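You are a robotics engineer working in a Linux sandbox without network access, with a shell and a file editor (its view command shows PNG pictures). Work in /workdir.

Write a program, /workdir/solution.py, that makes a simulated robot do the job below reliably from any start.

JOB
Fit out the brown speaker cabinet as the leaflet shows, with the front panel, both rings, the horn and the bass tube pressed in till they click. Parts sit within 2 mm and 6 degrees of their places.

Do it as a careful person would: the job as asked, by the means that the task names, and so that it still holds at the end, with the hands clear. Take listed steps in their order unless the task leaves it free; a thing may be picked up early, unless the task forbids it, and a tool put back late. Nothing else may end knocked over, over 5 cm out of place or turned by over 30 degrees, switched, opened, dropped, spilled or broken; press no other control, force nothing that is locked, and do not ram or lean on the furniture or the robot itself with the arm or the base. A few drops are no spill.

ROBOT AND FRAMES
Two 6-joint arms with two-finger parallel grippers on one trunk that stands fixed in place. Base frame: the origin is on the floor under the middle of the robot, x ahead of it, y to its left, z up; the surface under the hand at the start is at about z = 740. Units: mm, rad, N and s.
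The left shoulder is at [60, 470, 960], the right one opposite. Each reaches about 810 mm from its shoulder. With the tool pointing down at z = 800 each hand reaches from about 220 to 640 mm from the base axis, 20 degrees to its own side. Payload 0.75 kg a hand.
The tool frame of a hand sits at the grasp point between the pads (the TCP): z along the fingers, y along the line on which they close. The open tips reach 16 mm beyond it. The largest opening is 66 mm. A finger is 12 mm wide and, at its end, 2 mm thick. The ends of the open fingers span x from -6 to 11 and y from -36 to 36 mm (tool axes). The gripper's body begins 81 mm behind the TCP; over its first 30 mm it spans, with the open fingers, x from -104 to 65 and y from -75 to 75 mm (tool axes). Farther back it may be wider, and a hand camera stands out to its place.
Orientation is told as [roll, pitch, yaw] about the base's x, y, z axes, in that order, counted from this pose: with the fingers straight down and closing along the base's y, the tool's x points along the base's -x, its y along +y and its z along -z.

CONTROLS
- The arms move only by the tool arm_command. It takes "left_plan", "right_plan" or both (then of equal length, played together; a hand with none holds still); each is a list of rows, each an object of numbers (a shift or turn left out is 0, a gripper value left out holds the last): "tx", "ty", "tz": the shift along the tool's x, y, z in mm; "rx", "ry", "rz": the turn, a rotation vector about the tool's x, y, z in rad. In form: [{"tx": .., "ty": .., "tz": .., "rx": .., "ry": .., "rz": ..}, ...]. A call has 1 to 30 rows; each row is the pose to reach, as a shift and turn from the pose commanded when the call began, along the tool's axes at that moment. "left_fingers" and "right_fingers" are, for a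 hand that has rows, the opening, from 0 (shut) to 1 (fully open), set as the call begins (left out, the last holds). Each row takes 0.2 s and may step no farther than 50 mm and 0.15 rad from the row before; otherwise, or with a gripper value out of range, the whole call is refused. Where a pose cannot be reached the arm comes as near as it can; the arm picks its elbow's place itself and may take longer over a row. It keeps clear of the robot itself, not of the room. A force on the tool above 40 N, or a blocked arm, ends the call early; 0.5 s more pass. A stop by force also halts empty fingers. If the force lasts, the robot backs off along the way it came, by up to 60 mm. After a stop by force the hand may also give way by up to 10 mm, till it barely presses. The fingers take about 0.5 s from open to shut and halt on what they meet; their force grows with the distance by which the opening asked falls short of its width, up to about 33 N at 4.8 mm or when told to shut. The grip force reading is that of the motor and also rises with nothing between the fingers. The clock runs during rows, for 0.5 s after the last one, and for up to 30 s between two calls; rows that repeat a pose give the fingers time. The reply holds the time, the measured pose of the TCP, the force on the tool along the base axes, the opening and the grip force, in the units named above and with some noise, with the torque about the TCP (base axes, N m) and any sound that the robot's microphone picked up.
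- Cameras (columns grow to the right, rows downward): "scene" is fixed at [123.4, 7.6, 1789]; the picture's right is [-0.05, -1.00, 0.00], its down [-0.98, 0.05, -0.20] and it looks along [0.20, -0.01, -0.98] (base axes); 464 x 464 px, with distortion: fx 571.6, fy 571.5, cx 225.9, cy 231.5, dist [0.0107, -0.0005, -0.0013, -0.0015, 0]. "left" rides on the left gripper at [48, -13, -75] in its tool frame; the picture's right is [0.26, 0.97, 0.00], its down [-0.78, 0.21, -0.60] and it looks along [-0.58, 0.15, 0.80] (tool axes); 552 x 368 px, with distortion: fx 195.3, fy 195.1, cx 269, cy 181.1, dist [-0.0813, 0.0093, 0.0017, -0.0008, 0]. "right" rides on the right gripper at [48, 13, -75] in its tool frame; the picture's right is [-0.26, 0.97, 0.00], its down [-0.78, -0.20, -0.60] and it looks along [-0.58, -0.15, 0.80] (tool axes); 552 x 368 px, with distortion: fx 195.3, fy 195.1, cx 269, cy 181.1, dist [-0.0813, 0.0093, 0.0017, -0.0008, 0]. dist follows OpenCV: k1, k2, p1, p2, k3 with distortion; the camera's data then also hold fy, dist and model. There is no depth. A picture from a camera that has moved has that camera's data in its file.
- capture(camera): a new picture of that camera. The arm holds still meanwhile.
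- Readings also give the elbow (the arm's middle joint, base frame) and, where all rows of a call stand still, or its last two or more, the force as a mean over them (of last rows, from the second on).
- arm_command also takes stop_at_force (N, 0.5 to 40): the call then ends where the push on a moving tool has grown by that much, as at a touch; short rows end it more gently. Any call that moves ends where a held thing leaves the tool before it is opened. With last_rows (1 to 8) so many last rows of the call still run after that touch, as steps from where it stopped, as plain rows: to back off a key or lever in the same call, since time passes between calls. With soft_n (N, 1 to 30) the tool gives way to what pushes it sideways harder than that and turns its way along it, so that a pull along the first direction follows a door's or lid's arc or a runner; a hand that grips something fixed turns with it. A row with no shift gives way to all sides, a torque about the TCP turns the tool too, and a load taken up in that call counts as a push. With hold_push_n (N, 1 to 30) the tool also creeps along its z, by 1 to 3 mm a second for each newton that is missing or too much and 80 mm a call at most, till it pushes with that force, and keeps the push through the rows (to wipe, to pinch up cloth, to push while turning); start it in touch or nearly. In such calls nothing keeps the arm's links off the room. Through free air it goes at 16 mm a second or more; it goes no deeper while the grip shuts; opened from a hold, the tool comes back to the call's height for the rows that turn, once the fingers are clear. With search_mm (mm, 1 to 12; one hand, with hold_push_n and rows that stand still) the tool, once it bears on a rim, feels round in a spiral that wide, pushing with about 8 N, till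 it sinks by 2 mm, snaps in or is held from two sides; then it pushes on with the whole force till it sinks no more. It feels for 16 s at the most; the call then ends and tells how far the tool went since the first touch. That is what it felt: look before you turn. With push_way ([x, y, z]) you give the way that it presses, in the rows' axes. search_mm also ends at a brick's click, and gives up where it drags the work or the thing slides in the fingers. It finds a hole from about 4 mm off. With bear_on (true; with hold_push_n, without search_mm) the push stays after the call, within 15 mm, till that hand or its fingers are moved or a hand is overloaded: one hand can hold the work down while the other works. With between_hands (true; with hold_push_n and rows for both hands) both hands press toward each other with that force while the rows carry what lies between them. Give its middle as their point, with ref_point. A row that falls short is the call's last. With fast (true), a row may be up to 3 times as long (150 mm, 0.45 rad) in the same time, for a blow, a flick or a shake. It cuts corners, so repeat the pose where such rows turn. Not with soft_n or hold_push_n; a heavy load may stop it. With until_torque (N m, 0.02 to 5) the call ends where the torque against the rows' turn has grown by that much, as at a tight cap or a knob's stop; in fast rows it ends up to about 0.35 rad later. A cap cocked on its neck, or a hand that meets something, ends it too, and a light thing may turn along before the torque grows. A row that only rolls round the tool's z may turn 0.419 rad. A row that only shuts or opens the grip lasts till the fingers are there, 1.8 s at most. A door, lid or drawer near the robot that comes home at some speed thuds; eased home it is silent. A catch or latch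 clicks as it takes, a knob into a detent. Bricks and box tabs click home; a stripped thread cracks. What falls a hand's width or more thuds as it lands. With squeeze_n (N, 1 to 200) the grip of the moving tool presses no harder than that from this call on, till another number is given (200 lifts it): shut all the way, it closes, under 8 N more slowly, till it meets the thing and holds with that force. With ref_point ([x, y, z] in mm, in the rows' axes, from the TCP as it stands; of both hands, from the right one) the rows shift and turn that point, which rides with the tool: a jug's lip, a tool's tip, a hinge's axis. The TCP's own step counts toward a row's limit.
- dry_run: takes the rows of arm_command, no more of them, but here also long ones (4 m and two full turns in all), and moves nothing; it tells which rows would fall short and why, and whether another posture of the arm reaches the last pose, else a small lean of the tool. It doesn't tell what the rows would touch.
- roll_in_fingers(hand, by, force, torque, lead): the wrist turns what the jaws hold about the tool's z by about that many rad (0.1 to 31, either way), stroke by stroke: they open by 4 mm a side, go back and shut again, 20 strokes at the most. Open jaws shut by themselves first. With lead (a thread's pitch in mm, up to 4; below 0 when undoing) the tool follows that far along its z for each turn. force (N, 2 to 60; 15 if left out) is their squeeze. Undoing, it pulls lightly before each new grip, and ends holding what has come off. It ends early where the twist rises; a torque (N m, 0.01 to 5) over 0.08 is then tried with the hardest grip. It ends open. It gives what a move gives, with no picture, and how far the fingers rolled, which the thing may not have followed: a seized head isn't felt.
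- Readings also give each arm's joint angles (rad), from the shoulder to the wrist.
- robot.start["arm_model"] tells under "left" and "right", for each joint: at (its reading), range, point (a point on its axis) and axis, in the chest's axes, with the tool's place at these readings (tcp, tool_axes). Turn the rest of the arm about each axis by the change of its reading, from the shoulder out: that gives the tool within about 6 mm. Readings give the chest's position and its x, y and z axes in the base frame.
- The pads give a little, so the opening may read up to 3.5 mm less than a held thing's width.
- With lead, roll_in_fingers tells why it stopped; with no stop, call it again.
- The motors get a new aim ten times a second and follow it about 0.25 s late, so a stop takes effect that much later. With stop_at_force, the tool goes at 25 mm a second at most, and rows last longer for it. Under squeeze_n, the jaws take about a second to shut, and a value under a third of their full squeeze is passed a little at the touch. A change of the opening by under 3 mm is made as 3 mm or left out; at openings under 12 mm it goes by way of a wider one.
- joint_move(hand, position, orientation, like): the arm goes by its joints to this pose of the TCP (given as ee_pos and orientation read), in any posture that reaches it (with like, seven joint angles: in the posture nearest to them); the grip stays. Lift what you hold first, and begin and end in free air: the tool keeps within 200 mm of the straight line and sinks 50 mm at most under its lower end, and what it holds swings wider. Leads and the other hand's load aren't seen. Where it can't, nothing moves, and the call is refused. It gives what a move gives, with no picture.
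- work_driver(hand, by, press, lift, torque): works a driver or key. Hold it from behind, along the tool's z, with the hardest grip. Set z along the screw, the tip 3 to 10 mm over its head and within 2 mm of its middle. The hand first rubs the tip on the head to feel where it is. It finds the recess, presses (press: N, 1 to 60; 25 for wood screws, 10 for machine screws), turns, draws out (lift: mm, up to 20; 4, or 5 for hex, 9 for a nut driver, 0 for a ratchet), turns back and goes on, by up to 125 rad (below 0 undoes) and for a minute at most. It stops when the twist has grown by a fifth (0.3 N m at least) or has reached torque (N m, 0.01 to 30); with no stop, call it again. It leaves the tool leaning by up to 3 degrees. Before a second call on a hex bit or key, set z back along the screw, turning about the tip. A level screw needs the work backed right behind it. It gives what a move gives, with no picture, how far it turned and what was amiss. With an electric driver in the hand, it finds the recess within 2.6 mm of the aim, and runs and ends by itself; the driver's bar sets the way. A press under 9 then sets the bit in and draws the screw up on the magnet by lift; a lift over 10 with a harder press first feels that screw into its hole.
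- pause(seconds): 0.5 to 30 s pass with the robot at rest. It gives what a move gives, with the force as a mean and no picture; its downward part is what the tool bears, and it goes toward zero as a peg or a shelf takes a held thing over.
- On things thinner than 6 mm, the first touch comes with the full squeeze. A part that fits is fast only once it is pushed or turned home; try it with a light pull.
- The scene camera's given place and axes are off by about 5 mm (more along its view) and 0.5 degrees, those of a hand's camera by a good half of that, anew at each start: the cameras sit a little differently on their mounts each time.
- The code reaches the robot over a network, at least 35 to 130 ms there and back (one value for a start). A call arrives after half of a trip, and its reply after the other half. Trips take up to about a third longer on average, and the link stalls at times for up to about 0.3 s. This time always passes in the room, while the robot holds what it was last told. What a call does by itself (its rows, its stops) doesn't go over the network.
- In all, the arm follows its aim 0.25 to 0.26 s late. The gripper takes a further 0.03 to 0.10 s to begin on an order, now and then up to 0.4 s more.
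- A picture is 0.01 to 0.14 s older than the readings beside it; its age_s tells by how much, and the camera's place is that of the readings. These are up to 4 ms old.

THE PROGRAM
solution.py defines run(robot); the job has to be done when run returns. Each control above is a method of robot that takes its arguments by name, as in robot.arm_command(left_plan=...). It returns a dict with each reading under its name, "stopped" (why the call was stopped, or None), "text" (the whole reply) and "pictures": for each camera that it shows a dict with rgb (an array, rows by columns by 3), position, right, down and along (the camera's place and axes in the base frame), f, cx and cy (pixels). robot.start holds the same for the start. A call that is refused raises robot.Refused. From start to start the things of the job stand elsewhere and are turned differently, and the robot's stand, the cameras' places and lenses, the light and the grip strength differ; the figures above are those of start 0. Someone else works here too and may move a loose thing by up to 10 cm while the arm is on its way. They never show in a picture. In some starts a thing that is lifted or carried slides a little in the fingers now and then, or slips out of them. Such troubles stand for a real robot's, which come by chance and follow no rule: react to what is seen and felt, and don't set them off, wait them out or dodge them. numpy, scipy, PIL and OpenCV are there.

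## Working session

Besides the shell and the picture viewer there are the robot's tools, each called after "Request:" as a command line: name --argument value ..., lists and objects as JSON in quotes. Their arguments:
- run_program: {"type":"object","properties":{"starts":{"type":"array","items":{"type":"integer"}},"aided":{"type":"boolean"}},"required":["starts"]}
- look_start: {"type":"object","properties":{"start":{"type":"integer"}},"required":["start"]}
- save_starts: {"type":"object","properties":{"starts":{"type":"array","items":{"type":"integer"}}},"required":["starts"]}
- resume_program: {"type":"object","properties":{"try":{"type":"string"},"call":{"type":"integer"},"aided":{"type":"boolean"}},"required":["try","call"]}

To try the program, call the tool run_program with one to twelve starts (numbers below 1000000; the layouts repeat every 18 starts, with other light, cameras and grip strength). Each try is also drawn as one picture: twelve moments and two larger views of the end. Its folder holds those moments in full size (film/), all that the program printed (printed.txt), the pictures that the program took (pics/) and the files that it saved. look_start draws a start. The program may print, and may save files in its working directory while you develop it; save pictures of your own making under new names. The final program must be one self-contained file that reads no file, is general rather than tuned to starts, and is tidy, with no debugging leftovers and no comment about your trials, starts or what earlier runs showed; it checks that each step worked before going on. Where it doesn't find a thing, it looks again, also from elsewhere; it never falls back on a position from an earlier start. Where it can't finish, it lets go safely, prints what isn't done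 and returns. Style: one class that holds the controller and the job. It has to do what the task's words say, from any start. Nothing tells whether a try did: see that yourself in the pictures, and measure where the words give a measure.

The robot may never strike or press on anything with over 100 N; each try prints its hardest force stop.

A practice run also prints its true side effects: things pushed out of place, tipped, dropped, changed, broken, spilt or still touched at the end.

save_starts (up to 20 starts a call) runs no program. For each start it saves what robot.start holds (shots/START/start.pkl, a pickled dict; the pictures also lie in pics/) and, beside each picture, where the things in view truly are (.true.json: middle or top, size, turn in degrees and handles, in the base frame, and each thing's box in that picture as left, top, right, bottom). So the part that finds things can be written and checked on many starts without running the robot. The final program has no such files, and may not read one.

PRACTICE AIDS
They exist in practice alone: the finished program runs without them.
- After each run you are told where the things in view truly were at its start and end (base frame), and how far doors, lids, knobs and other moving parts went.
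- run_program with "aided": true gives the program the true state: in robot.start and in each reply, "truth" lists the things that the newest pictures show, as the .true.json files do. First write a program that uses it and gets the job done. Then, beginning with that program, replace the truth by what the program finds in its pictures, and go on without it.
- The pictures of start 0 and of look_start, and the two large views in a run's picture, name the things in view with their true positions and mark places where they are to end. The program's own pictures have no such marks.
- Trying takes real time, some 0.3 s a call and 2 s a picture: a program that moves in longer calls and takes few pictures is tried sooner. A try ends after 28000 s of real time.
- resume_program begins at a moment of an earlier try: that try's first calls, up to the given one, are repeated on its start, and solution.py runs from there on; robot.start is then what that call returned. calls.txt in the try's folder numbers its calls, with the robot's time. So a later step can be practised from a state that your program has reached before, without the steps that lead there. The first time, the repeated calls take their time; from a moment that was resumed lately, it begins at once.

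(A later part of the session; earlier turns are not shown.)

```bash
cd /workdir; cat src/00* src/10* src/15* src/20* src/25*
```

```text
"""Fit out the slim speaker cabinet as its leaflet shows.

Every thing is known by its shape.  The cameras find it by laying that shape's
edges and colours over the picture, and the cabinet and the fingertips serve as
the marks against which the arms are calibrated.  A part goes to its place in
one carry where an arm can do that, else by way of a free spot on the table.
Lengths are in mm and angles in rad; a pose is a 4 x 4 matrix.
"""
from functools import cache
from itertools import product
from types import SimpleNamespace as Record

import cv2
import numpy as np
from numpy.linalg import inv, norm
from scipy.optimize import least_squares
from scipy.spatial import ConvexHull
from scipy.spatial.transform import Rotation

# ---------------------------------------------------------------- poses

X, Y, Z = np.eye(3)
DEGREE = np.pi / 180
TABLE = 740.0
CLUTTER = 40.0
AMPLE = 25.0
WORKPLACE = (220, 720), (-540, 420)


def unit(vector):
    return vector / norm(vector, axis=-1, keepdims=True)


def turn(vector):
    return Rotation.from_rotvec(vector).as_matrix()


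def turn_vector(axes):
    return Rotation.from_matrix(axes).as_rotvec()


def turn_y(angle):
    cos, sin = np.cos(angle), np.sin(angle)
    return np.array([[cos, 0, sin], [0, 1, 0], [-sin, 0, cos]])


def turn_z(angle):
    cos, sin = np.cos(angle), np.sin(angle)
    return np.array([[cos, -sin, 0], [sin, cos, 0], [0, 0, 1]])


def frame(place=(0, 0, 0), axes=np.eye(3)):
    pose = np.eye(4)
    pose[:3, :3], pose[:3, 3] = axes, place
    return pose


def carry(pose, points):
    return points @ pose[:3, :3].T + pose[:3, 3]


def shifted(pose, shift):
    return frame(pose[:3, 3] + shift, pose[:3, :3])


def nudged(pose, step):
    """The pose after a step: a shift, and a turn about its own origin."""
    return frame(pose[:3, 3] + step[:3], turn(step[3:]) @ pose[:3, :3])


def step_between(first, second):
    return np.r_[second[:3, 3] - first[:3, 3], turn_vector(second[:3, :3] @ first[:3, :3].T)]


def heading(pose):
    return np.arctan2(pose[1, 0], pose[0, 0])


def levelled(pose, rest=np.eye(4)):
    """The nearest pose in which a thing that rests so is on the table."""
    base = pose @ inv(rest)
    return frame([*base[:2, 3], TABLE], turn_z(heading(base))) @ rest


def around(pose, reach):
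    return [(middle - reach, middle + reach) for middle in pose[:2, 3]]


def spread(shifts, degrees, axes=np.eye(3)):
    """How far a pose may be off: six steps of one standard deviation, as columns."""
    return np.kron(np.eye(2), axes) * np.r_[shifts, np.multiply(degrees, DEGREE)]


# ---------------------------------------------------------------- the arms

LINK, ELBOW_OFFSET, WRIST_TO_TCP, WRIST_REACH = 300.0, 59.55, 199.75, 596.0
JOINT_LOW = np.array([-2.9, -1.7, 0.52, -2.6, 0.22, -2.98])
JOINT_HIGH = np.array([2.9, 1.22, 2.9, 2.6, 2.15, 2.98])
JOINT_PLAY = np.array([5, 12, 8, 2.5, 3, 4.5]) * 1e-3
JOINT_SAG = np.array([0.3, 12, 12, 2.5, 4, 1.5]) * 1e-3
JOINT_SCATTER = np.array([0.4, 1.5, 1.6, 0.6, 1.2, 0.8]) * 1e-3
REVERSAL_ERROR = np.array([0.2, 2, 1, 0.4, 0.6, 0.3])
JOINT_STIFFNESS = np.array([280, 275, 250, 80, 90, 50]) * 1e3
STRAIGHT_DOWN = np.diag([-1.0, 1, -1])
FULL_OPENING = 66.0
STAND_CORNER = np.array([165, 0, 950])

# What calibration finds, and how large it may be: the offsets of all joints but the first, the camera's seat,
# the shoulder's height, and the place and heading of the cabinet that serves as the mark.
RIG_ERRORS = np.r_[np.multiply([0.5, 0.5, 2.2, 2.2, 2.2], DEGREE), 4, 4, 4, [0.3 * DEGREE] * 3, 1.5, 20, 20, 4 * DEGREE]


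def make_rig(hand, errors=0 * RIG_ERRORS):
    """An arm's geometry, with its errors given as shares of their usual sizes."""
    side, errors = 1 if hand == "right" else -1, errors * RIG_ERRORS
    axes = [[-0.256 * side, -0.776, -0.577], [0.967, -0.205 * side, -0.153 * side], [0, -0.597, 0.802]]
    mount = frame([48, 13 * side, -75], Rotation.from_matrix(axes).as_matrix())
    return Record(mirror=np.array([side, 1, 1, side, 1, side]), offsets=np.r_[0, errors[:5]],
                  mount=nudged(mount, errors[5:11]), shoulder=np.array([60, -470 * side, 960 + errors[11]]))


def chain(rig, joints):
    """The tool's pose at these joint readings, with a point and the axis of each joint."""
    swing, lift, bend, roll, pitch, spin = (joints + rig.offsets) * rig.mirror
    swung = turn_z(swing)
    elbow = rig.shoulder + swung @ turn_y(lift) @ [ELBOW_OFFSET, 0, LINK]
    forearm = swung @ turn_y(lift + bend)
    wrist = elbow + LINK * forearm[:, 2]
    rolled = forearm @ turn_z(roll)
    tool = rolled @ turn_y(pitch) @ turn_z(spin)
    points = np.array([rig.shoulder, rig.shoulder, elbow, wrist, wrist, wrist])
    axes = np.array([Z, swung[:, 1], swung[:, 1], forearm[:, 2], rolled[:, 1], tool[:, 2]])
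    return frame(wrist + WRIST_TO_TCP * tool[:, 2], tool), points, axes * rig.mirror[:, None]


def forward(rig, joints):
    return chain(rig, joints)[0]


def jacobian(rig, joints, point=(0, 0, 0)):
    """How a point that rides with the tool shifts and turns with each joint."""
    tool, points, axes = chain(rig, joints)
    return np.r_[np.cross(axes, carry(tool, np.array(point)) - points).T, axes.T]


def inverse(rig, tool):
    """The joint readings, elbow up, that bring the tool to a pose."""
    wrist = tool[:3, 3] - WRIST_TO_TCP * tool[:3, 2] - rig.shoulder
    upper, crook = np.hypot(LINK, ELBOW_OFFSET), np.arctan2(ELBOW_OFFSET, LINK)
    bend = np.arccos(np.clip((wrist @ wrist - upper**2 - LINK**2) / (2 * upper * LINK), -1, 1))
    swing = np.arctan2(wrist[1], wrist[0])
    lift = np.arctan2(norm(wrist[:2]), wrist[2])
    lift -= np.arctan2(LINK * np.sin(bend), upper + LINK * np.cos(bend))
    rest = (turn_z(swing) @ turn_y(lift + bend)).T @ tool[:3, :3]
    roll, spin = np.arctan2(rest[1, 2], rest[0, 2]), np.arctan2(rest[2, 1], -rest[2, 0])
    pitch = np.arccos(np.clip(rest[2, 2], -1, 1))
    return np.array([swing, lift - crook, bend + crook, roll, pitch, spin]) * rig.mirror - rig.offsets


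def joint_margin(rig, joints):
    """How far the joints stay from the ends of their travel."""
    return np.minimum(joints * rig.mirror - JOINT_LOW, JOINT_HIGH - joints * rig.mirror).min()


def drawn_in(rig, tool, by):
    """The pose moved toward the shoulder by so much, and farther if it is out of reach."""
    wrist = tool[:3, 3] - WRIST_TO_TCP * tool[:3, 2] - rig.shoulder
    out = norm(wrist[:2])
    by = max(min(by, out - 250), out - np.sqrt(max(WRIST_REACH**2 - wrist[2] ** 2, 1)), 0)
    return shifted(tool, -by * unit(wrist * [1, 1, 0]))


def eased(step, pace):
    """Shares of a step, one for each row, that start and stop softly."""
    count = int(1.5 * max(norm(step[:3]) / pace, norm(step[3:]) / 0.12) + 1.9)
    share = np.arange(1, count + 1) / count
    return share**2 * (3 - 2 * share)


def straight_path(rig, start, goal, pace=30):
    step = step_between(start, goal)
    return [inverse(rig, nudged(start, share * step)) for share in eased(step, pace)]


def joint_path(rig, start, goal, pace=38):
    first, last = inverse(rig, start), inverse(rig, goal)
    step = np.r_[goal[:3, 3] - start[:3, 3], np.abs(last - first).max(), 0, 0]
    return [first + share * (last - first) for share in eased(step, pace)]


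# ---------------------------------------------------------------- shapes


def block(x, y, z):
    return np.array(list(product(x, y, z)), float)


def round_points(radius, z, middle=(0, 0), count=24):
    angles = np.arange(count) * 2 * np.pi / count
    return np.c_[radius * np.cos(angles), radius * np.sin(angles), np.full(count, z)] + [*middle, 0]


def drum(radius, z, middle=(0, 0)):
    return np.vstack([round_points(radius, height, middle) for height in z])


def cone(radii, z):
    return np.vstack([round_points(radius, height) for radius, height in zip(radii, z)])


def revolved(section):
    """A hollow round body with this cross-section of radii and heights, as a list of convex pieces."""
    rims = [round_points(radius, z, count=16) for radius, z in section]
    return [np.vstack([rim[[k - 1, k]] for rim in rims]) for k in range(16)]


def collar(inner, outer, z):
    return revolved(product((inner * 1.02, outer), z))


def line(start, end, pitch=2.0):
    """An edge: rows of a point and the edge's direction there."""
    start, end = np.array(start, float), np.array(end, float)
    count = int(np.clip(norm(end - start) / pitch, 3, 50))
    points = start + (np.arange(count)[:, None] + 1) / (count + 1) * (end - start)
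    return np.c_[points, np.tile(unit(end - start), (count, 1))]


def rectangle(x, y, z):
    return [line((x[0], v, z), (x[1], v, z)) for v in y] + [line((u, y[0], z), (u, y[1], z)) for u in x]


def uprights(x, y, z):
    return [line((u, v, z[0]), (u, v, z[1])) for u, v in product(x, y)]


def box_edges(x, y, z):
    return rectangle(x, y, z[1]) + rectangle(x, y, z[0]) + uprights(x, y, z)


def carry_edge(pose, edge):
    return np.c_[carry(pose, edge[:, :3]), edge[:, 3:] @ pose[:3, :3].T]


def spots(x, y, z, count):
    return block(np.linspace(*x, count[0]), np.linspace(*y, count[1]), [z])


def circle(radius, z, middle=(0, 0)):
    points = round_points(radius, z, middle, int(np.clip(3 * radius, 24, 64)))
    return np.c_[points, unit(np.cross(Z, points - [*middle, 0]))]


def rod(radius, z, middle=(0, 0)):
    """A round wall, whose outline depends on where it is seen from."""
    return block([middle[0]], [middle[1]], z), radius


def shape(solids, edges=(), rods=(), paint=None, turns=1):
    """A thing's convex pieces, the edges that show on it, and spots of known colour.

    It looks the same at so many turns about its z axis; 0 stands for a round thing.
    """
    faces = [np.unique(ConvexHull(solid).equations.round(4), axis=0) for solid in solids]
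    corners = np.vstack(solids)
    return Record(planes=np.vstack(faces), starts=np.cumsum([0] + [len(f) for f in faces[:-1]]),
                  corners=corners[ConvexHull(corners).vertices], edges=list(edges), rods=rods,
                  low=corners.min(0), high=corners.max(0), radius=norm(corners[:, :2], axis=1).max(),
                  size=norm(corners, axis=1).max(), paint=paint or {}, turns=turns, solids=solids)


def merged(*members):
    """One shape made of several, each given with its pose."""
    solids, edges, rods, paint = [], [], [], {}
    for form, pose in members:
        solids += [carry(pose, solid) for solid in form.solids]
        edges += [carry_edge(pose, edge) for edge in form.edges]
        rods += [(carry(pose, ends), radius) for ends, radius in form.rods]
        for colour, points in form.paint.items():
            paint[colour] = np.vstack([*paint.get(colour, []), carry(pose, points)])
    return shape(solids, edges, rods, paint, members[0][0].turns)


def squashed(form, way, share):
    return merged((form, frame(axes=np.eye(3) - (1 - share) * np.outer(way, way))))


def footprint(form, pose):
    return cv2.convexHull(carry(pose, form.corners)[:, :2].astype(np.float32))[:, 0]


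def distance(form, points):
    """How far each point lies outside a shape, at the least."""
    heights = points @ form.planes[:, :3].T + form.planes[:, 3]
    return np.maximum.reduceat(heights, form.starts, axis=1).min(1)


def gap(form, pose, points):
    """The least distance from points to a shape, as far as it is less than ample."""
    local = carry(inv(pose), points)
    near = local[((local > form.low - AMPLE) & (local < form.high + AMPLE)).all(1)]
    return distance(form, near).min(initial=AMPLE) if len(near) else AMPLE


def hidden(form, eye, points, margin):
    """Which points have the shape, grown by the margin, between them and the eye."""
    slope = (points - eye) @ form.planes[:, :3].T + 1e-9
    crossing = (margin - form.planes[:, :3] @ eye - form.planes[:, 3]) / slope
    enter = np.maximum.reduceat(np.where(slope < 0, np.maximum(crossing, 0), 0), form.starts, axis=1)
    leave = np.minimum.reduceat(np.where(slope > 0, np.minimum(crossing, 1), 1), form.starts, axis=1)
    return (enter < leave).any(1)


def outline(form, eye):
    """The shape's edge points for this eye, and the number of the edge that each is on."""
    edges = list(form.edges)
    for (start, end), radius in form.rods:
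        across = np.cross(unit(end - start), eye - start)
        cos = min(radius / (norm(across) + 1e-9), 1)
        across = unit(across + 1e-9)
        for sin in (np.sqrt(1 - cos**2), -np.sqrt(1 - cos**2)):
            offset = radius * (cos * np.cross(across, unit(end - start)) + sin * across)
            edges.append(line(start + offset, end + offset, 1.2))
    return np.vstack(edges), np.repeat(np.arange(len(edges)), [len(edge) for edge in edges])


# ---------------------------------------------------------------- the hand


@cache
def finger_shape(opening, hand):
    """Both fingers in the tool frame, with the edges that stand out in the hand's own camera."""
    sections = ((16, -2, 8.3, 0, 2.5), (-18, -14.5, 18.5, 0, 17), (-45, -24, 27, 2, 27),
                (-54, -25, 37, 2, 28), (-72, -26, 37, 2, 28))
    solids, edges = [], []
    for side in (1, -1):
        rims = [block((far, near), (inner, outer), [z]) for z, far, near, inner, outer in sections]
        marks = [line((-2.06, 0.05, 16), (-24.03, 6.12, -45)), line((-1.6, 0.05, 16.15), (7.9, 0.05, 16.15), 1.2)]
        if (side > 0) == (hand == "right"):
            marks.append(line((8.22, 1.15, 16), (14.48, 17.13, -18), 1.5))
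        else:
            marks.append(line((8.34, 0.05, 16), (18.12, 3.43, -18), 1.5))
        solids += [(np.vstack(rims[k:k + 2]) + Y * opening / 2) * [1, side, 1] for k in range(4)]
        edges += [(mark + np.r_[Y * opening / 2, 0, 0, 0]) * np.tile([1, side, 1], 2) for mark in marks]
    return shape(solids, edges)


@cache
def hand_points(opening):
    """Points all over the fingers, and points all over the gripper's body."""
    finger = []
    for z in (*np.arange(16, -20, -2.5), *np.arange(-22, -75, -6)):
        far, near, outer = (np.interp(-z, (-16, 18, 45, 54, 72), sizes) for sizes in
                            ((-3.5, -15, -24, -25, -26), (9, 19, 27, 37, 37), (2.5, 17, 27, 28, 28)))
        finger.append(block(np.linspace(far, near, 5), (opening / 2, opening / 2 + outer), [z]))
    parts = (((-35, 30), (-80, 80), (-81, -130)), ((30, 66), (-30, 30), (-74, -115)),
             ((-110, -35), (-30, 30), (-92, -150)), ((-42, 42), (-42, 42), (-130, -240)))
    body = [block(*(np.linspace(*span, int(np.ptp(span) / 14) + 2) for span in part)) for part in parts]
    body = [points[((points == points.min(0)) | (points == points.max(0))).any(1)] for points in body]
    return np.vstack(finger + [points * [1, -1, 1] for points in finger]), np.vstack(body)


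# ---------------------------------------------------------------- the things

# Brightness, redness and blueness against the table, and how much each varies.
COLOURS = {
    "brown": ((-0.45, 0.27, -0.14), (0.35, 0.1, 0.08)),
    "wood": ((-0.3, 0.18, -0.25), (0.5, 0.06, 0.08)),
    "black": ((-1.0, 0.01, -0.01), (0.36, 0.07, 0.09)),
    "grey": ((-0.53, 0, 0.05), (0.2, 0.05, 0.06)),
    "yellow": ((-0.03, 0.2, -0.8), (0.4, 0.08, 0.25)),
    "green": ((-0.35, -0.42, -0.3), (0.3, 0.16, 0.15)),
    "cream": ((0.27, 0.06, -0.23), (0.22, 0.05, 0.07)),
    "red": ((-0.7, 0.75, -0.02), (0.3, 0.22, 0.1)),
    "silver": ((0.15, 0.01, 0.02), (0.4, 0.05, 0.06)),
    "gold": ((0.1, 0.05, -0.12), (0.3, 0.06, 0.08)),
    "paper": ((0.23, 0.035, -0.01), (0.25, 0.05, 0.06)),
}

# The cabinet's x axis points to the end marked FOAM; a part's axes are the cabinet's when it is in its place.
RIM, LEDGE, PANEL_TOP = 62.0, 56.0, 71.8
SLOTS = (-66.0, 35.0)
HOLES = ((-86.0, 12.2), (-37.0, 22.4), (14.0, 13.4), (65.0, 22.4))
LEAFLET_LEAN, LEAFLET_WIDTH, LEAFLET_DEPTH = 16 * DEGREE, 420.0, 120.0


def cabinet_shape():
    solids = [block((-116, 116), (-38, 38), (0, 8.1)), block((-42, 11.6), (-21.9, 21.9), (0, 18))]
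    edges = box_edges((-116, 116), (-38, 38), (0.6, RIM)) + rectangle((-110, 110), (-32, 32), RIM)
    edges += rectangle((-108, 108), (-30, 30), RIM - 2) + rectangle((64.7, 78.9), (-20, 20), 8.35)
    edges += rectangle((-103, 103), (-30, 30), 8.1) + rectangle((-42, 11.6), (-21.9, 21.9), 18)
    wall = ((6, 0), (6, RIM), (0, RIM), (-2, RIM - 2), (-2, 0))
    for side in (1, -1):
        solids.append(np.array([(u, side * (32 + out), z) for u in (-116, 116) for out, z in wall]))
        solids.append(np.array([(side * (110 + out), v, z) for v in (-38, 38) for out, z in wall]))
        solids.append(block((103 * side, 116 * side), (-31, 31), (0, LEDGE)))
        edges.append(line((103 * side, -30, 55.5), (103 * side, 30, 55.5)))
        for slot, end in product(SLOTS, (1, -1)):
            rib = (slot + 3.4 * end, slot + 7.5 * end)
            solids.append(block(rib, (23.9 * side, 31 * side), (0, 52)))
            edges += [line((u, 23.9 * side, 10), (u, 23.9 * side, 48), 4) for u in rib]
    paint = {"brown": spots((-110, 110), (-35, 35), RIM, (11, 2)), "wood": spots((-95, 55), (-14, 14), 18, (6, 3))}
    return shape(solids, edges, paint=paint)


def leaflet_shape():
    sheet = frame(axes=turn_y(LEAFLET_LEAN) @ [[0, 0, -1], [0, 1, 0], [1, 0, 0]])
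    edges = rectangle((5, 306), (-210, 210), 0) + rectangle((30.4, 70.2), (-194.8, -73.6), 0)
    dark = np.array([(36, -90), (64, -90), (37, -142), (63, -142), (36, 30), (48, 0), (60, -35), (225, 125)])
    paint = {"yellow": block((44, 56), (-115, -168), [0]), "black": np.c_[dark, 0 * dark[:, 0]],
             "paper": block((22, 110, 195), (190, 60, -60, -190), [0])}
    return shape([carry(sheet, block((0, 306), (-210, 210), (-3, 0)))], [carry_edge(sheet, edge) for edge in edges],
                 paint={colour: carry(sheet, points) for colour, points in paint.items()})


def stand_shape():
    walls = [block((24 * side + 3.6 * end, 24 * side + 5.4 * end), (-24, 24), (0, 15.6))
             for side, end in product((1, -1), (1, -1))]
    edges = rectangle((-38, 38), (-24, 24), 4.5) + [line((x, -24, 15.5), (x, 24, 15.5)) for x in (-28, -20, 20, 28)]
    return shape([block((-38, 38), (-24, 24), (0, 4.5)), *walls], edges + rectangle((-38, 38), (-24, 24), 0.6),
                 paint={"black": spots((-14, 14), (-18, 18), 4.5, (3, 4))}, turns=2)


def brace_shape():
    faces, ends = (-2.95, 2.95), (-29.2, 29.2)
    solids = [block(faces, (10 * side, 29.2 * side), (0, 46.8)) for side in (1, -1)]
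    solids += [block(faces, ends, z) for z in ((0, 13.4), (33.4, 46.8))]
    holes = [carry_edge(frame((x, 0, 23.4), turn_y(np.pi / 2)), circle(11.2, 0)) for x in faces]
    paint = np.vstack([spots((0, 0), (-25, 25), 46.8, (1, 7)), block(faces, (-20, 20), (20, 40))])
    return shape(solids, box_edges(faces, ends, (0.2, 46.8)) + holes, paint={"wood": paint}, turns=2)


def foam_shape():
    size = (-18.5, 18.5), (-23.55, 23.55), (1.2, 34.7)
    paint = {"cream": spots((-14, 14), (-19, 19), 34.7, (3, 4))}
    return shape([block(*size)], box_edges(*size), paint=paint, turns=2)


def board_shape():
    capacitor, coil = frame((-14, 0, 7.25), turn(X * np.pi / 2)), (8, 0)
    solids = [block((-23.2, 23.2), (-18.2, 18.2), (0, 1)), drum(10.8, (0, 22), coil), drum(11.9, (20.5, 22), coil),
              carry(capacitor, drum(5.05, (-12.9, 12.9)))]
    edges = rectangle((-23.2, 23.2), (-18.25, 18.25), 0.8) + [circle(11.86, 21.9, coil), circle(11.86, 2.3, coil)]
    edges += [carry_edge(capacitor, circle(5.05, end)) for end in (-12.9, 12.9)]
    rods = [rod(10.8, (4, 19), coil), (carry(capacitor, block([0], [0], (-12.9, 12.9))), 5.05)]
    paint = {"green": block((-20, -5, 8, 20), (-15.5, 15.5), [1]), "yellow": spots((-14, -14), (-9, 9), 12.3, (1, 4)),
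             "black": round_points(6, 22, coil, 4)}
    return shape(solids, edges, rods, paint)


def panel_shape():
    size = (-107.45, 107.45), (-29.55, 29.55), (0, 15.65)
    edges = box_edges(*size) + [circle(radius, 15.65, (u, 0)) for u, radius in HOLES]
    return shape([block(*size)], edges, paint={"grey": block((-100, -68, -8, 14, 36, 92), (-23, 23), [15.65])})


def woofer_shape():
    solids = [drum(25.85, (23.4, 24.1)), *collar(21, 25.7, (23.4, 29)), drum(16.1, (0, 11.5)),
              cone((12, 21.5), (11.5, 23.4))]
    edges = [circle(18.55, 28.6), circle(25.9, 29.3), circle(25.85, 23.4), circle(6.75, 24.2), circle(16.15, 0.6)]
    paint = {"yellow": round_points(13, 26.5, count=10), "black": round_points(23, 29.3, count=10)}
    return shape(solids, edges, [rod(16.15, (0.6, 11.5))], paint, turns=0)


def tweeter_shape():
    solids = [drum(15.8, (11.75, 17.5)), drum(12.6, (0, 11.75)), cone((7, 3), (17.5, 22.5))]
    edges = [circle(15.9, 17.5), circle(15.65, 11.75), circle(7.5, 17.5), circle(12.3, 0.6)]
    paint = {"black": round_points(12, 17.5, count=10), "gold": round_points(2.5, 22.5, count=3)}
    return shape(solids, edges, paint=paint, turns=0)


def ring_shape():
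    edges = [circle(29.25, 10), circle(23.4, 10), circle(29.5, 0.6), circle(23.4, 6.8)]
    return shape(collar(23.4, 29.3, (6.8, 10)) + collar(26.5, 29.3, (0, 6.8)), edges,
                 paint={"silver": round_points(26.3, 10, count=12)}, turns=0)


def horn_shape():
    edges = [circle(19.33, 14), circle(19.33, 0.6), circle(9.3, 8.45), circle(14.95, 14)]
    return shape(collar(15, 19.3, (0, 14)) + collar(9.3, 15, (8, 8.4)), edges, [rod(19.33, (0.6, 14))],
                 {"red": round_points(16.5, 14, count=12)}, turns=0)


def tube_shape():
    solids = revolved(((9.4, 0), (9.9, 0), (11.55, 2.9), (11.55, 36.3), (9.4, 36.3)))
    solids += revolved(((9.4, 36.3), (15.85, 36.3), (15.85, 44), (13.3, 44), (9.4, 40)))
    rims = ((15.85, 44), (15.85, 36.3), (9.2, 40.1), (13.1, 44), (9.4, 0), (11.55, 2.9))
    paint = np.vstack([round_points(11.6, z, count=7) for z in (8, 19, 30)] + [round_points(12, 43, count=5)])
    return shape(solids, [circle(*rim) for rim in rims], [rod(11.55, (2.9, 36.3)), rod(15.85, (36.3, 44))],
                 {"black": paint}, turns=0)


FORMS = {"cabinet": cabinet_shape(), "leaflet": leaflet_shape(), "stand": stand_shape(), "brace": brace_shape(),
         "foam": foam_shape(), "board": board_shape(), "panel": panel_shape(), "woofer": woofer_shape(),
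         "tweeter": tweeter_shape(), "ring": ring_shape(), "horn": horn_shape(), "tube": tube_shape()}


IN_STAND = [frame((x, 0, 5)) for x in (-24, 24)]
FORMS["rack"] = merged(*((FORMS["brace"], pose) for pose in IN_STAND), (FORMS["stand"], frame()))

# How a thing may rest, where that is not just upright on the table.
RESTS = {"tube": [frame((0, 0, 13.6), turn_y(84 * DEGREE)) @ frame((0, 0, -22)), frame()],
         "brace": [frame(5 * Z), frame()]}

# The leaflet's steps: which part goes where in the cabinet.
STEPS = (("brace", SLOTS[0], 8.1), ("brace", SLOTS[1], 8.1), ("foam", 71.6, 8.1), ("board", -15.3, 18),
         ("panel", 0, LEDGE), ("tweeter", 14, 60), ("woofer", -37, 48.5), ("woofer", 65, 48.5),
         ("horn", 14, PANEL_TOP), ("ring", -37, PANEL_TOP), ("ring", 65, PANEL_TOP), ("tube", -86, 35.5))
CLICKING = "panel", "horn", "ring", "tube"


def thing(name, pose=None):
    return Record(name=name, form=FORMS[name], pose=pose, rest=RESTS.get(name, [frame()])[0], lost=False, tries=0)


# ---------------------------------------------------------------- grasps

FINGERTIP = np.array([3.0, 0, 16])
TILTS = [0] + [sign * tilt for tilt in (6, 12, 18, 24, 29, 34, 38, 42, 45, 48, 52) for sign in (1, -1)]
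DETOUR = 7.0


def grasps(points, beyond, width, spins, tilts=TILTS, spare=(9, 7), squeeze=200, give=5, cost=0):
    """Ways to take a part, as poses of the tool in the part's frame.

    The pads meet it at a point, with the tips so far beyond that.  The tool is spun about the part's upright
    and tilted about the line on which the fingers close.  They open wider by the spares to take it and to let go.
    """
    taking, leaving = (min(width + extra, FULL_OPENING) for extra in spare)
    return [Record(tool=frame(point, turn_z(spin * DEGREE) @ turn_y(tilt * DEGREE) @ STRAIGHT_DOWN)
                   @ frame(beyond * Z - FINGERTIP), width=width, taking=taking, leaving=leaving, squeeze=squeeze,
                   give=give, cost=cost + 0.04 * norm(np.subtract(point, points[0])))
            for point, spin, tilt in product(points, spins, tilts)]


GRASPS = {
    "brace": grasps([(0, 0, 41), (0, 10, 41), (0, -10, 41)], 6, 6, [90], spare=(12, 9))
    + grasps([(0, 0, 43)], 4, 58.4, [0], cost=2),
    "foam": grasps([(0, 0, 32), (0, 10, 32), (0, -10, 32)], 4, 38, [90], spare=(10, 3), squeeze=6, give=14)
    + grasps([(0, 0, 32)], 4, 48, [0], spare=(10, 3), squeeze=6, give=14),
    "board": grasps([(8, 0, 19)], 4, 23, range(0, 360, 30)),
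    "panel": grasps([(0, 0, 12.5)], 4, 59, [0, 180], range(-24, 25, 6))
    + grasps([(-7, 0, 12)], 4, 18, [90, -90], range(-18, 19, 6), cost=3),
    "tweeter": grasps([(0, 0, 15)], 4, 31.6, [0]),
    "woofer": grasps([(0, 0, 26.5)], 4, 51.7, [0]),
    "horn": grasps([(0, 0, 9)], 5, 38.6, [0]),
    "ring": grasps([(0, 0, 7)], 4, 58.6, [0]),
    "tube": grasps([(0, 0, 40)], 5, 31.7, [0], [-84, -66, -58, -50, -42, -34, 0, 34, 42, 50, 58, 66, 84]),
}

# Where the fingertips push a part that is in its place but not home.
PUSHES = {name: grasps([(u, 0, FORMS[name].high[2])], 0, opening, spins, spare=(0, 0)) for name, u, opening, spins in (
    ("brace", 0, 30, [0]), ("board", 8, 8, range(0, 180, 30)), ("panel", -7, 38, [0]), ("tweeter", 0, 23, [0]),
    ("woofer", 0, 43, [0]), ("horn", 0, 31, [0]), ("ring", 0, 50, [0]), ("tube", 0, 24, [0]))}

# How far above its place a part may be let go.
DROPS = {"brace": (0, 16, 18), "foam": (0, 2, 4, 7, 11, 15), "tweeter": (0, 2, 4), "woofer": (0, 2, 4),
         "tube": (3, 5, 7)}

# How far above its place a part is clear of everything, and how far above it the fit gets tight.
HEIGHTS = {"brace": (54, 54), "foam": (54, 0), "board": (44, 5.5), "panel": (6, 6), "tweeter": (12, 12),
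           "woofer": (24, 8), "horn": (12, 6), "ring": (6, 6), "tube": (37, 37)}


def alike(form, pose):
    """All the poses in which a shape looks as it does in this one."""
    count = form.turns or 24
    return [pose @ frame(axes=turn_z(2 * np.pi * k / count)) for k in range(count)]


def strain(rig, tool, rise):
    """How awkward it is for an arm to be at a pose and so far above it."""
    joints = inverse(rig, tool)
    margin = joint_margin(rig, joints)
    if margin > 0.02:
        margin = min(margin, joint_margin(rig, inverse(rig, shifted(tool, rise * Z))))
    return 4 * np.arccos(-tool[2, 2].clip(-1, 1)) ** 2 + 0.1 / margin + 0.05 * joints[5] ** 2 if margin > 0.02 else np.inf

cat: 'src/00*': No such file or directory
```

```bash
cd /workdir; cat src/30* src/35*
```

```text
# ---------------------------------------------------------------- seeing

WAYS = 8


def make_view(picture, camera, error=0.3):
    """A picture with its edges sorted by direction, from a camera whose pose is off by some degrees of error."""
    image = cv2.GaussianBlur(picture["rgb"].astype(np.float32), (0, 0), 0.6)
    pale = image[(np.ptp(image, axis=2) < 0.25 * image.max(2)) & (image.min(2) > 70)]
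    white = np.median(pale, axis=0) if len(pale) > 500 else np.full(3, 150.0)
    image = (image * (150 / white)).astype(np.float32)
    slopes = np.stack([cv2.Sobel(np.sqrt(image + 10), cv2.CV_32F, 1 - k, k) for k in (0, 1)])
    strongest = (slopes**2).sum(0).argmax(2)[None, :, :, None]
    across, down = np.take_along_axis(slopes, strongest, axis=3)[..., 0] * 100
    edges = cv2.Canny(across.astype(np.int16), down.astype(np.int16), 110, 190, L2gradient=True) > 0
    ways = np.arctan2(down, across) % np.pi * WAYS / np.pi
    near = [edges & (np.abs((ways - k + WAYS / 2) % WAYS - WAYS / 2) < 0.9) for k in range(WAYS)]
    gaps = np.stack([cv2.distanceTransform((~mask).astype(np.uint8), cv2.DIST_L2, 3) for mask in near])
    red, green, blue = np.moveaxis(np.log((image + 12) / 162), 2, 0)
    tones = np.dstack([np.maximum(green, -1.3), red - green, blue - green])
    return Record(image=image, gaps=np.minimum(gaps, 99), tones=tones,
                  lens=[picture[key] for key in ("f", "fy", "cx", "cy")], distortion=picture["dist"],
                  camera=camera, error=error, blockers=[])


def project(view, points):
    """Where points fall in the picture, and which of them are inside it."""
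    local = (points - view.camera[:3, 3]) @ view.camera[:3, :3]
    depth = np.maximum(local[..., 2], 1)
    x, y = local[..., 0] / depth, local[..., 1] / depth
    k1, k2, p1, p2, k3 = view.distortion
    fx, fy, cx, cy = view.lens
    square = np.minimum(x * x + y * y, 6)
    radial = 1 + square * (k1 + square * (k2 + square * k3))
    column = fx * (x * radial + 2 * p1 * x * y + p2 * (square + 2 * x * x)) + cx
    row = fy * (y * radial + 2 * p2 * x * y + p1 * (square + 2 * y * y)) + cy
    height, width = view.image.shape[:2]
    inside = (depth > 15) & (column > 3) & (column < width - 4) & (row > 3) & (row < height - 4)
    return np.stack([column, row], -1), inside


def project_edges(view, points, directions):
    """As project, and with each edge's unit normal in the picture."""
    pixels, inside = project(view, points)
    along = project(view, points + 0.2 * directions)[0] - pixels
    return pixels, inside, unit(along[..., ::-1] * [-1, 1] + 1e-9)


def unhidden(view, points, others):
    """Which points the camera sees, past the fingers and past other things."""
    seen, eye = project(view, points)[1], view.camera[:3, 3]
    rays = unit(points - eye)
    for form, pose in [*view.blockers, *others]:
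        close = seen & (norm(np.cross(rays, pose[:3, 3] - eye), axis=1) < form.size + 2)
        if close.any():
            into = inv(pose)
            seen[close] = ~hidden(form, carry(into, eye), carry(into, points[close]), 1.2)
    return seen


def in_sight(view, form, pose, points, others):
    """Which of a shape's points the camera sees, past the shape itself too."""
    seen = unhidden(view, carry(pose, points), others)
    seen[seen] = ~hidden(form, carry(inv(pose), view.camera[:3, 3]), points[seen], -0.35)
    return seen


def features(view, form, pose, others):
    """The edge points and the coloured spots of a shape that are in sight and tell something."""
    edges, numbers = outline(form, carry(inv(pose), view.camera[:3, 3]))
    seen = in_sight(view, form, pose, edges[:, :3], others)
    edges, numbers = edges[seen], numbers[seen]
    pixels, _, normals = project_edges(view, carry(pose, edges[:, :3]), edges[:, 3:] @ pose[:3, :3].T)
    apart = pixels[:, None] - pixels
    crowded = (norm(apart, axis=2) < 5) & (np.abs((apart * normals).sum(2)) < 1.8)
    crowded &= (numbers[:, None] > numbers) & (np.abs(normals @ normals.T) > 0.8)
    paint = {colour: spots[in_sight(view, form, pose, spots, others)] for colour, spots in form.paint.items()}
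    return edges[~crowded.any(1)], {colour: spots for colour, spots in paint.items() if len(spots)}


def likeness(tones, colour):
    middle, width = COLOURS[colour]
    return 1 / (1 + (((tones - middle) / width) ** 2).sum(-1) ** 2 / 25)


def lookup(pixels, inside):
    return tuple(np.where(inside, pixels[..., k] + 0.5, 0).astype(int) for k in (1, 0))


def colour_match(view, paint, axes, places):
    """For each of many poses, how well the picture has the paint's colours: 0 to 1."""
    shares, weights = [np.ones(len(places))], [1e-6]
    for colour, spots in paint.items():
        pixels, inside = project(view, spots @ axes.transpose(0, 2, 1) + places[:, None])
        shares.append((likeness(view.tones[lookup(pixels, inside)], colour) * inside).mean(1))
        weights.append(np.sqrt(len(spots)))
    return np.average(shares, axis=0, weights=weights)


def edge_match(view, edges, axes, places, slack):
    """For each of many poses, the share of the edges that the picture has within the slack."""
    axes = axes.transpose(0, 2, 1)
    pixels, inside, normals = project_edges(view, edges[:, :3] @ axes + places[:, None], edges[:, 3:] @ axes)
    ways = np.round(np.arctan2(normals[..., 1], normals[..., 0]) * WAYS / np.pi).astype(int) % WAYS
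    return (inside / (1 + (view.gaps[(ways, *lookup(pixels, inside))] / slack) ** 2)).mean(1)


def edge_offsets(view, pixels, normals, reach):
    """How far along each normal the picture's edge lies, and whether there is one."""
    offsets = np.arange(-reach - 1, reach + 1.01, 0.5)
    profile = 0
    for aside in (-1, 0, 1):
        where = pixels + aside * normals[:, ::-1] * [-1, 1]
        where = (where[:, None] + offsets[:, None] * normals[:, None]).astype(np.float32)
        profile += cv2.remap(view.image, where, None, cv2.INTER_CUBIC, borderMode=cv2.BORDER_REPLICATE) / 3
    slope = norm(profile[:, 2:] - profile[:, :-2], axis=2)
    before, here, after, offsets = slope[:, :-2], slope[:, 1:-1], slope[:, 2:], offsets[2:-2]
    peaks = np.where((here >= before) & (here > after), here, 0)
    best = np.arange(len(pixels)), (np.sqrt(peaks) * np.exp(-0.5 * (offsets / reach) ** 2)).argmax(1)
    bulge = np.minimum((before - 2 * here + after)[best], -1e-6)
    return offsets[best[1]] + np.clip(0.25 * (before - after)[best] / bulge, -0.5, 0.5), peaks[best] > 5


def fit(view, form, guess, doubt, others=(), start=None):
    """Pull a shape's edges onto the picture's.  Gives None where too little of it is in sight."""
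    free = np.zeros(doubt.shape[1]) if start is None else start
    pose = nudged(guess, doubt @ free)
    edges, paint = features(view, form, pose, others)
    if len(edges) < 12:
        return None
    for reach in (2.5, 2, 1.5, 1.5):
        points = carry(pose, edges[:, :3])
        pixels, _, normals = project_edges(view, points, edges[:, 3:] @ pose[:3, :3].T)
        offsets, found = edge_offsets(view, pixels, normals, reach)
        pull = np.stack([((project(view, points + 0.05 * axis)[0] - pixels) * normals).sum(1) / 0.05
                         for axis in (X, Y, Z)], 1)
        slopes = np.c_[pull, np.cross(points - pose[:3, 3], pull)] @ doubt
        change = np.zeros(len(free))
        for _ in range(5):
            misses = offsets - slopes @ change
            weighted = slopes.T * (found / (1 + (misses / (0.4 * reach)) ** 2) ** 2 / 0.6**2)
            certainty = weighted @ slopes + np.eye(len(free))
            change = np.linalg.solve(certainty, weighted @ offsets - free)
        free = free + change
        pose = nudged(guess, doubt @ free)
    on_edge = np.mean(found / (1 + (misses / 0.7) ** 4))
    colour = colour_match(view, paint, pose[None, :3, :3], pose[None, :3, 3])[0]
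    return Record(pose=pose, quality=on_edge * (0.3 + 0.7 * colour), count=len(edges), surprise=norm(free),
                  covariance=doubt @ inv(certainty) @ doubt.T, on_edge=on_edge, colour=colour)


def thinned(rows, count):
    return rows[:: -(-len(rows) // count)]


def find(view, form, guess, doubt, others=()):
    """Search around a guess for a shape, coarse to fine, and fit the best few candidates."""
    edges, paint = features(view, form, guess, others)
    if len(edges) < 12:
        return None
    edges, paint = thinned(edges, 120), {colour: thinned(spots, 16) for colour, spots in paint.items()}
    pixels = project(view, carry(guess, edges[:, :3]))[0]
    moved = [project(view, carry(nudged(guess, step), edges[:, :3]))[0] - pixels for step in doubt.T]
    size = np.sqrt((np.array(moved) ** 2).sum((0, 2)).mean())
    chance = np.random.default_rng(0)
    best = np.zeros((1, doubt.shape[1]))
    for scale, count in ((1.3, 2000), (0.3, 900), (0.1, 600)):
        if size * scale < 0.7:
            break
        tried = np.vstack([best, best[np.arange(count) % len(best)] + scale * chance.normal(size=(count, len(best.T)))])
        steps = tried @ doubt.T
        axes, places = turn(steps[:, 3:]) @ guess[:3, :3], guess[:3, 3] + steps[:, :3]
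        score = edge_match(view, edges, axes, places, 0.8 + 0.15 * size * scale)
        score *= (0.3 + 0.7 * colour_match(view, paint, axes, places)) / (1 + 0.004 * (tried**2).sum(1))
        best = tried[np.argsort(-score)[:30]]
    starts = []
    for start in [*best, 0 * best[0]]:
        if all(norm(np.tensordot(start - other, moved, 1), axis=1).mean() > 1.5 for other in starts):
            starts.append(start)
    fits = [fit(view, form, guess, doubt, others, start) for start in starts[:4] + starts[4:][-1:]]
    return max(filter(None, fits), key=lambda found: found.quality - 0.003 * found.surprise**2, default=None)


def likely_places(view, form, rest, area, headings):
    """Scatter a resting shape over the places that have its first colour, and breed the poses that match."""
    above = carry(inv(rest), 1000 * Z - 300 * X)
    edges = outline(form, above)[0]
    edges = thinned(edges[~hidden(form, above, edges[:, :3], -0.35)], 70)
    paint = {colour: spots[~hidden(form, above, spots, -0.35)] for colour, spots in form.paint.items()}
    paint = {colour: thinned(spots, 12) for colour, spots in paint.items() if len(spots)}
    colour, spots = next(iter(paint.items()))
    spots = carry(rest, spots)
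    cells = np.meshgrid(*(np.arange(*span, 2.0) for span in area), TABLE + spots[:, 2].mean())
    cells = np.stack(cells, -1).reshape(-1, 3)
    pixels, inside = project(view, cells)
    odds = inside * likeness(view.tones[lookup(pixels, inside)], colour) ** 2
    if odds.sum() < 1:
        return []
    chance = np.random.default_rng(0)
    angles = chance.uniform(-headings, headings, 12000)
    places = cells[chance.choice(len(cells), len(angles), p=odds / odds.sum())]
    places -= (turn(angles[:, None] * Z) @ spots[chance.choice(len(spots), len(angles)), :, None])[..., 0]
    places[:, 2] = TABLE
    for blur in (4, 2.5, 1.5):
        axes = turn(angles[:, None] * Z)
        poses = axes @ rest[:3, :3], places + axes @ rest[:3, 3]
        slack = 0.6 + blur * view.lens[0] / norm(places - view.camera[:3, 3], axis=1)[:, None]
        order = np.argsort(-edge_match(view, edges, *poses, slack) * (0.15 + colour_match(view, paint, *poses)))
        kinds = np.c_[places[order, :2] / 25, angles[order]] // 1
        best = order[np.sort(np.unique(kinds, axis=0, return_index=True)[1])[:60]]
        jitter = chance.normal(size=(60, len(best), 3)) * blur * (np.arange(60) > 0)[:, None, None]
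        places = (places[best] + jitter * [1, 1, 0]).reshape(-1, 3)
        angles = (angles[best] + 1.5 * jitter[..., 2] / form.radius).ravel()
    return [frame(place, turn_z(angle)) for place, angle in zip(places[:len(best)], angles)]


def search(view, form, rest, area, others=(), count=3, headings=np.pi):
    """Search an area of the table for a shape that rests so.  Gives the likely places, fitted, the best first."""
    turns = form.turns if abs(rest[2, 2]) > 0.9 else 1
    guesses, fits = [], []
    for guess in likely_places(view, form, rest, area, headings * (turns > 0)):
        if len(guesses) < count and all(norm(guess[:3, 3] - other[:3, 3]) > 15 for other in guesses):
            guesses.append(guess)
    for guess, half in product(guesses, (0, np.pi)[:1 + (turns == 1 and headings > 2)]):
        ray = guess[:3, 3] - view.camera[:3, 3]
        doubt = spread([2.5, 2.5, 1], [view.error, view.error, min(120 / form.radius, 8) * (turns > 0)])
        doubt = np.c_[doubt, np.r_[ray * view.error * DEGREE / unit(ray)[2], 0, 0, 0]]
        fits.append(find(view, form, guess @ frame(axes=turn_z(half)) @ rest, doubt, others))
    return sorted(filter(None, fits), key=lambda found: -found.quality)


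def spin_free(doubt, form, pose):
    """The doubt without the turn of a round thing about its own axis, which doesn't show."""
    axis = np.r_[0, 0, 0, pose[:3, 2]] * (not form.turns)
    return doubt - np.outer(axis, axis @ doubt)


def resting_doubt(item, slack):
    """How far a thing at rest may be off, if its place is known within the slack."""
    if item.rest is None:
        return spin_free(spread([slack / 2] * 3, [slack] * 3), item.form, item.pose)
    round_about_upright = not item.form.turns and abs(item.rest[2, 2]) > 0.9
    return spread([slack, slack, 1.5], [0.4, 0.4, 0 if round_about_upright else 40 * slack / item.form.radius + 0.5])


def find_near_or_far(view, form, guess, near, far, others):
    """A shape is taken to be near the guess, unless it clearly fits better farther off.  Tells which, too."""
    near, far = (find(view, form, guess, spin_free(doubt, form, guess), others) for doubt in (near, far))
    if not near or not far or max(near.quality, far.quality) < 0.42:
        return None, True
    return (far.pose, True) if far.quality > near.quality + 0.07 else (near.pose, False)


def find_in_all(views, form, guess, doubt, others=()):
    """Find a shape in every view that shows it.  Gives the mean pose, and the mean quality of the fits."""
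    fits = list(filter(None, (find(view, form, guess, doubt, others) for view in views)))
    good = [found for found in fits if found.quality > 0.5]
    if not good:
        return Record(pose=guess, quality=0)
    weights = [inv(found.covariance + spread([0.5] * 3, [0.2] * 3) ** 2) for found in good]
    pulls = [weight @ step_between(guess, found.pose) for weight, found in zip(weights, good)]
    quality = np.average([found.quality for found in fits], weights=[found.count for found in fits])
    return Record(pose=nudged(guess, np.linalg.solve(sum(weights), sum(pulls))), quality=quality)


def table_edge(views, nearest):
    """The x of the table's front edge between the arms, given that of the nearest thing on it."""
    xs, angles = block(np.arange(nearest - 150, nearest), np.arange(-4, 4.1, 0.5) * DEGREE, [0]).T[:2]
    lines = turn(angles[:, None] * Z), np.outer(xs, X) + TABLE * Z
    support = sum(edge_match(view, line((0, -250, 0), (0, 250, 0), 10), *lines, 1.2) for view in views)
    return xs[support > 0.8 * support.max()].max() if support.max() > 1.2 else nearest - 25


# ---------------------------------------------------------------- calibration


def corrected(cabinet, errors):
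    x, y, angle = (errors * RIG_ERRORS)[-3:]
    return nudged(cabinet, np.array([x, y, 0, 0, 0, angle]))


def expected(hand, errors, joints, cabinet):
    """The cabinet's pose in the camera's frame at these joint readings; with none, that of the fingers."""
    rig = make_rig(hand, errors)
    return inv(rig.mount) if joints is None else inv(forward(rig, joints) @ rig.mount) @ corrected(cabinet, errors)


def sensitivity(hand, errors, joints, cabinet):
    pose = expected(hand, errors, joints, cabinet)
    return np.array([step_between(pose, expected(hand, errors + step, joints, cabinet))
                     for step in np.eye(len(errors)) * 0.01]).T / 0.01


def root(covariance):
    sizes, ways = np.linalg.eigh(covariance)
    return ways * np.sqrt(np.maximum(sizes, 0))


def most_telling(hand, poses, cabinet, count):
    """Of many viewpoints, the few that tell most about an arm's errors."""
    rig, gains = make_rig(hand), []
    for pose in poses:
        away = norm(pose[:3, 3] - cabinet[:3, 3]) / 100 + 0.7
        slopes = sensitivity(hand, 0 * RIG_ERRORS, inverse(rig, pose), cabinet)
        slopes /= np.repeat([0.3 * away, 0.1 * DEGREE * away], 3)[:, None]
        gains.append(slopes.T @ slopes)
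    certainty, chosen = np.eye(len(RIG_ERRORS)), []
    for _ in range(min(count, len(poses))):
        best = max(set(range(len(poses))) - set(chosen), key=lambda k: np.linalg.slogdet(certainty + gains[k])[1])
        chosen.append(best)
        certainty = certainty + gains[best]
    return sorted((poses[k] for k in chosen), key=lambda pose: inverse(rig, pose)[5])


def solve_calibration(hand, shots, opening, cabinet):
    """Find fingers and cabinet in each shot and fit the arm's errors to that, with ever narrower searches.

    Gives the arm's geometry, the cabinet's pose and the number of views of it that agree with them.
    """
    errors, fingers = 0 * RIG_ERRORS, finger_shape(opening, hand)
    unknown, unsteady = np.eye(len(errors)), spread([0.4] * 3, [0.15] * 3) ** 2

    def misses(errors):
        return np.array([weight @ step_between(expected(hand, errors, joints, cabinet), pose)
                         for joints, pose, weight in sightings]).reshape(-1, 6)

    for used, caution, width in ((shots[:1], 1, 0.1), (shots, 4, 0.15), (shots, 4, 0.03), (shots, 4, 0)):
        sightings = []
        for shot, form in product(used, (fingers, FORMS["cabinet"])):
            joints = None if form is fingers else shot.joints
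            slopes = sensitivity(hand, errors, joints, cabinet)
            doubt = root(slopes @ unknown @ slopes.T + 9 * unsteady)
            found = find(shot.view, form, expected(hand, errors, joints, cabinet), doubt)
            if found and form is fingers:
                shot.view.blockers = [(fingers, found.pose)]
            if found and found.quality > 0.4:
                sightings.append((joints, found.pose, inv(root(found.covariance + unsteady))))
        for scale in (20, 6, 3):
            trust = 1 / np.hypot(1, norm(misses(errors), axis=1, keepdims=True) / scale)
            solution = least_squares(lambda errors: np.r_[(trust * misses(errors)).ravel(), errors], errors, max_nfev=4)
            errors = solution.x
        unknown = caution * inv(solution.jac.T @ solution.jac) + width**2 * np.eye(len(errors))
    agreeing = [norm(miss) < 3.5 for miss, sighting in zip(misses(errors), sightings) if sighting[0] is not None]
    return make_rig(hand, errors), corrected(cabinet, errors), sum(agreeing)
```

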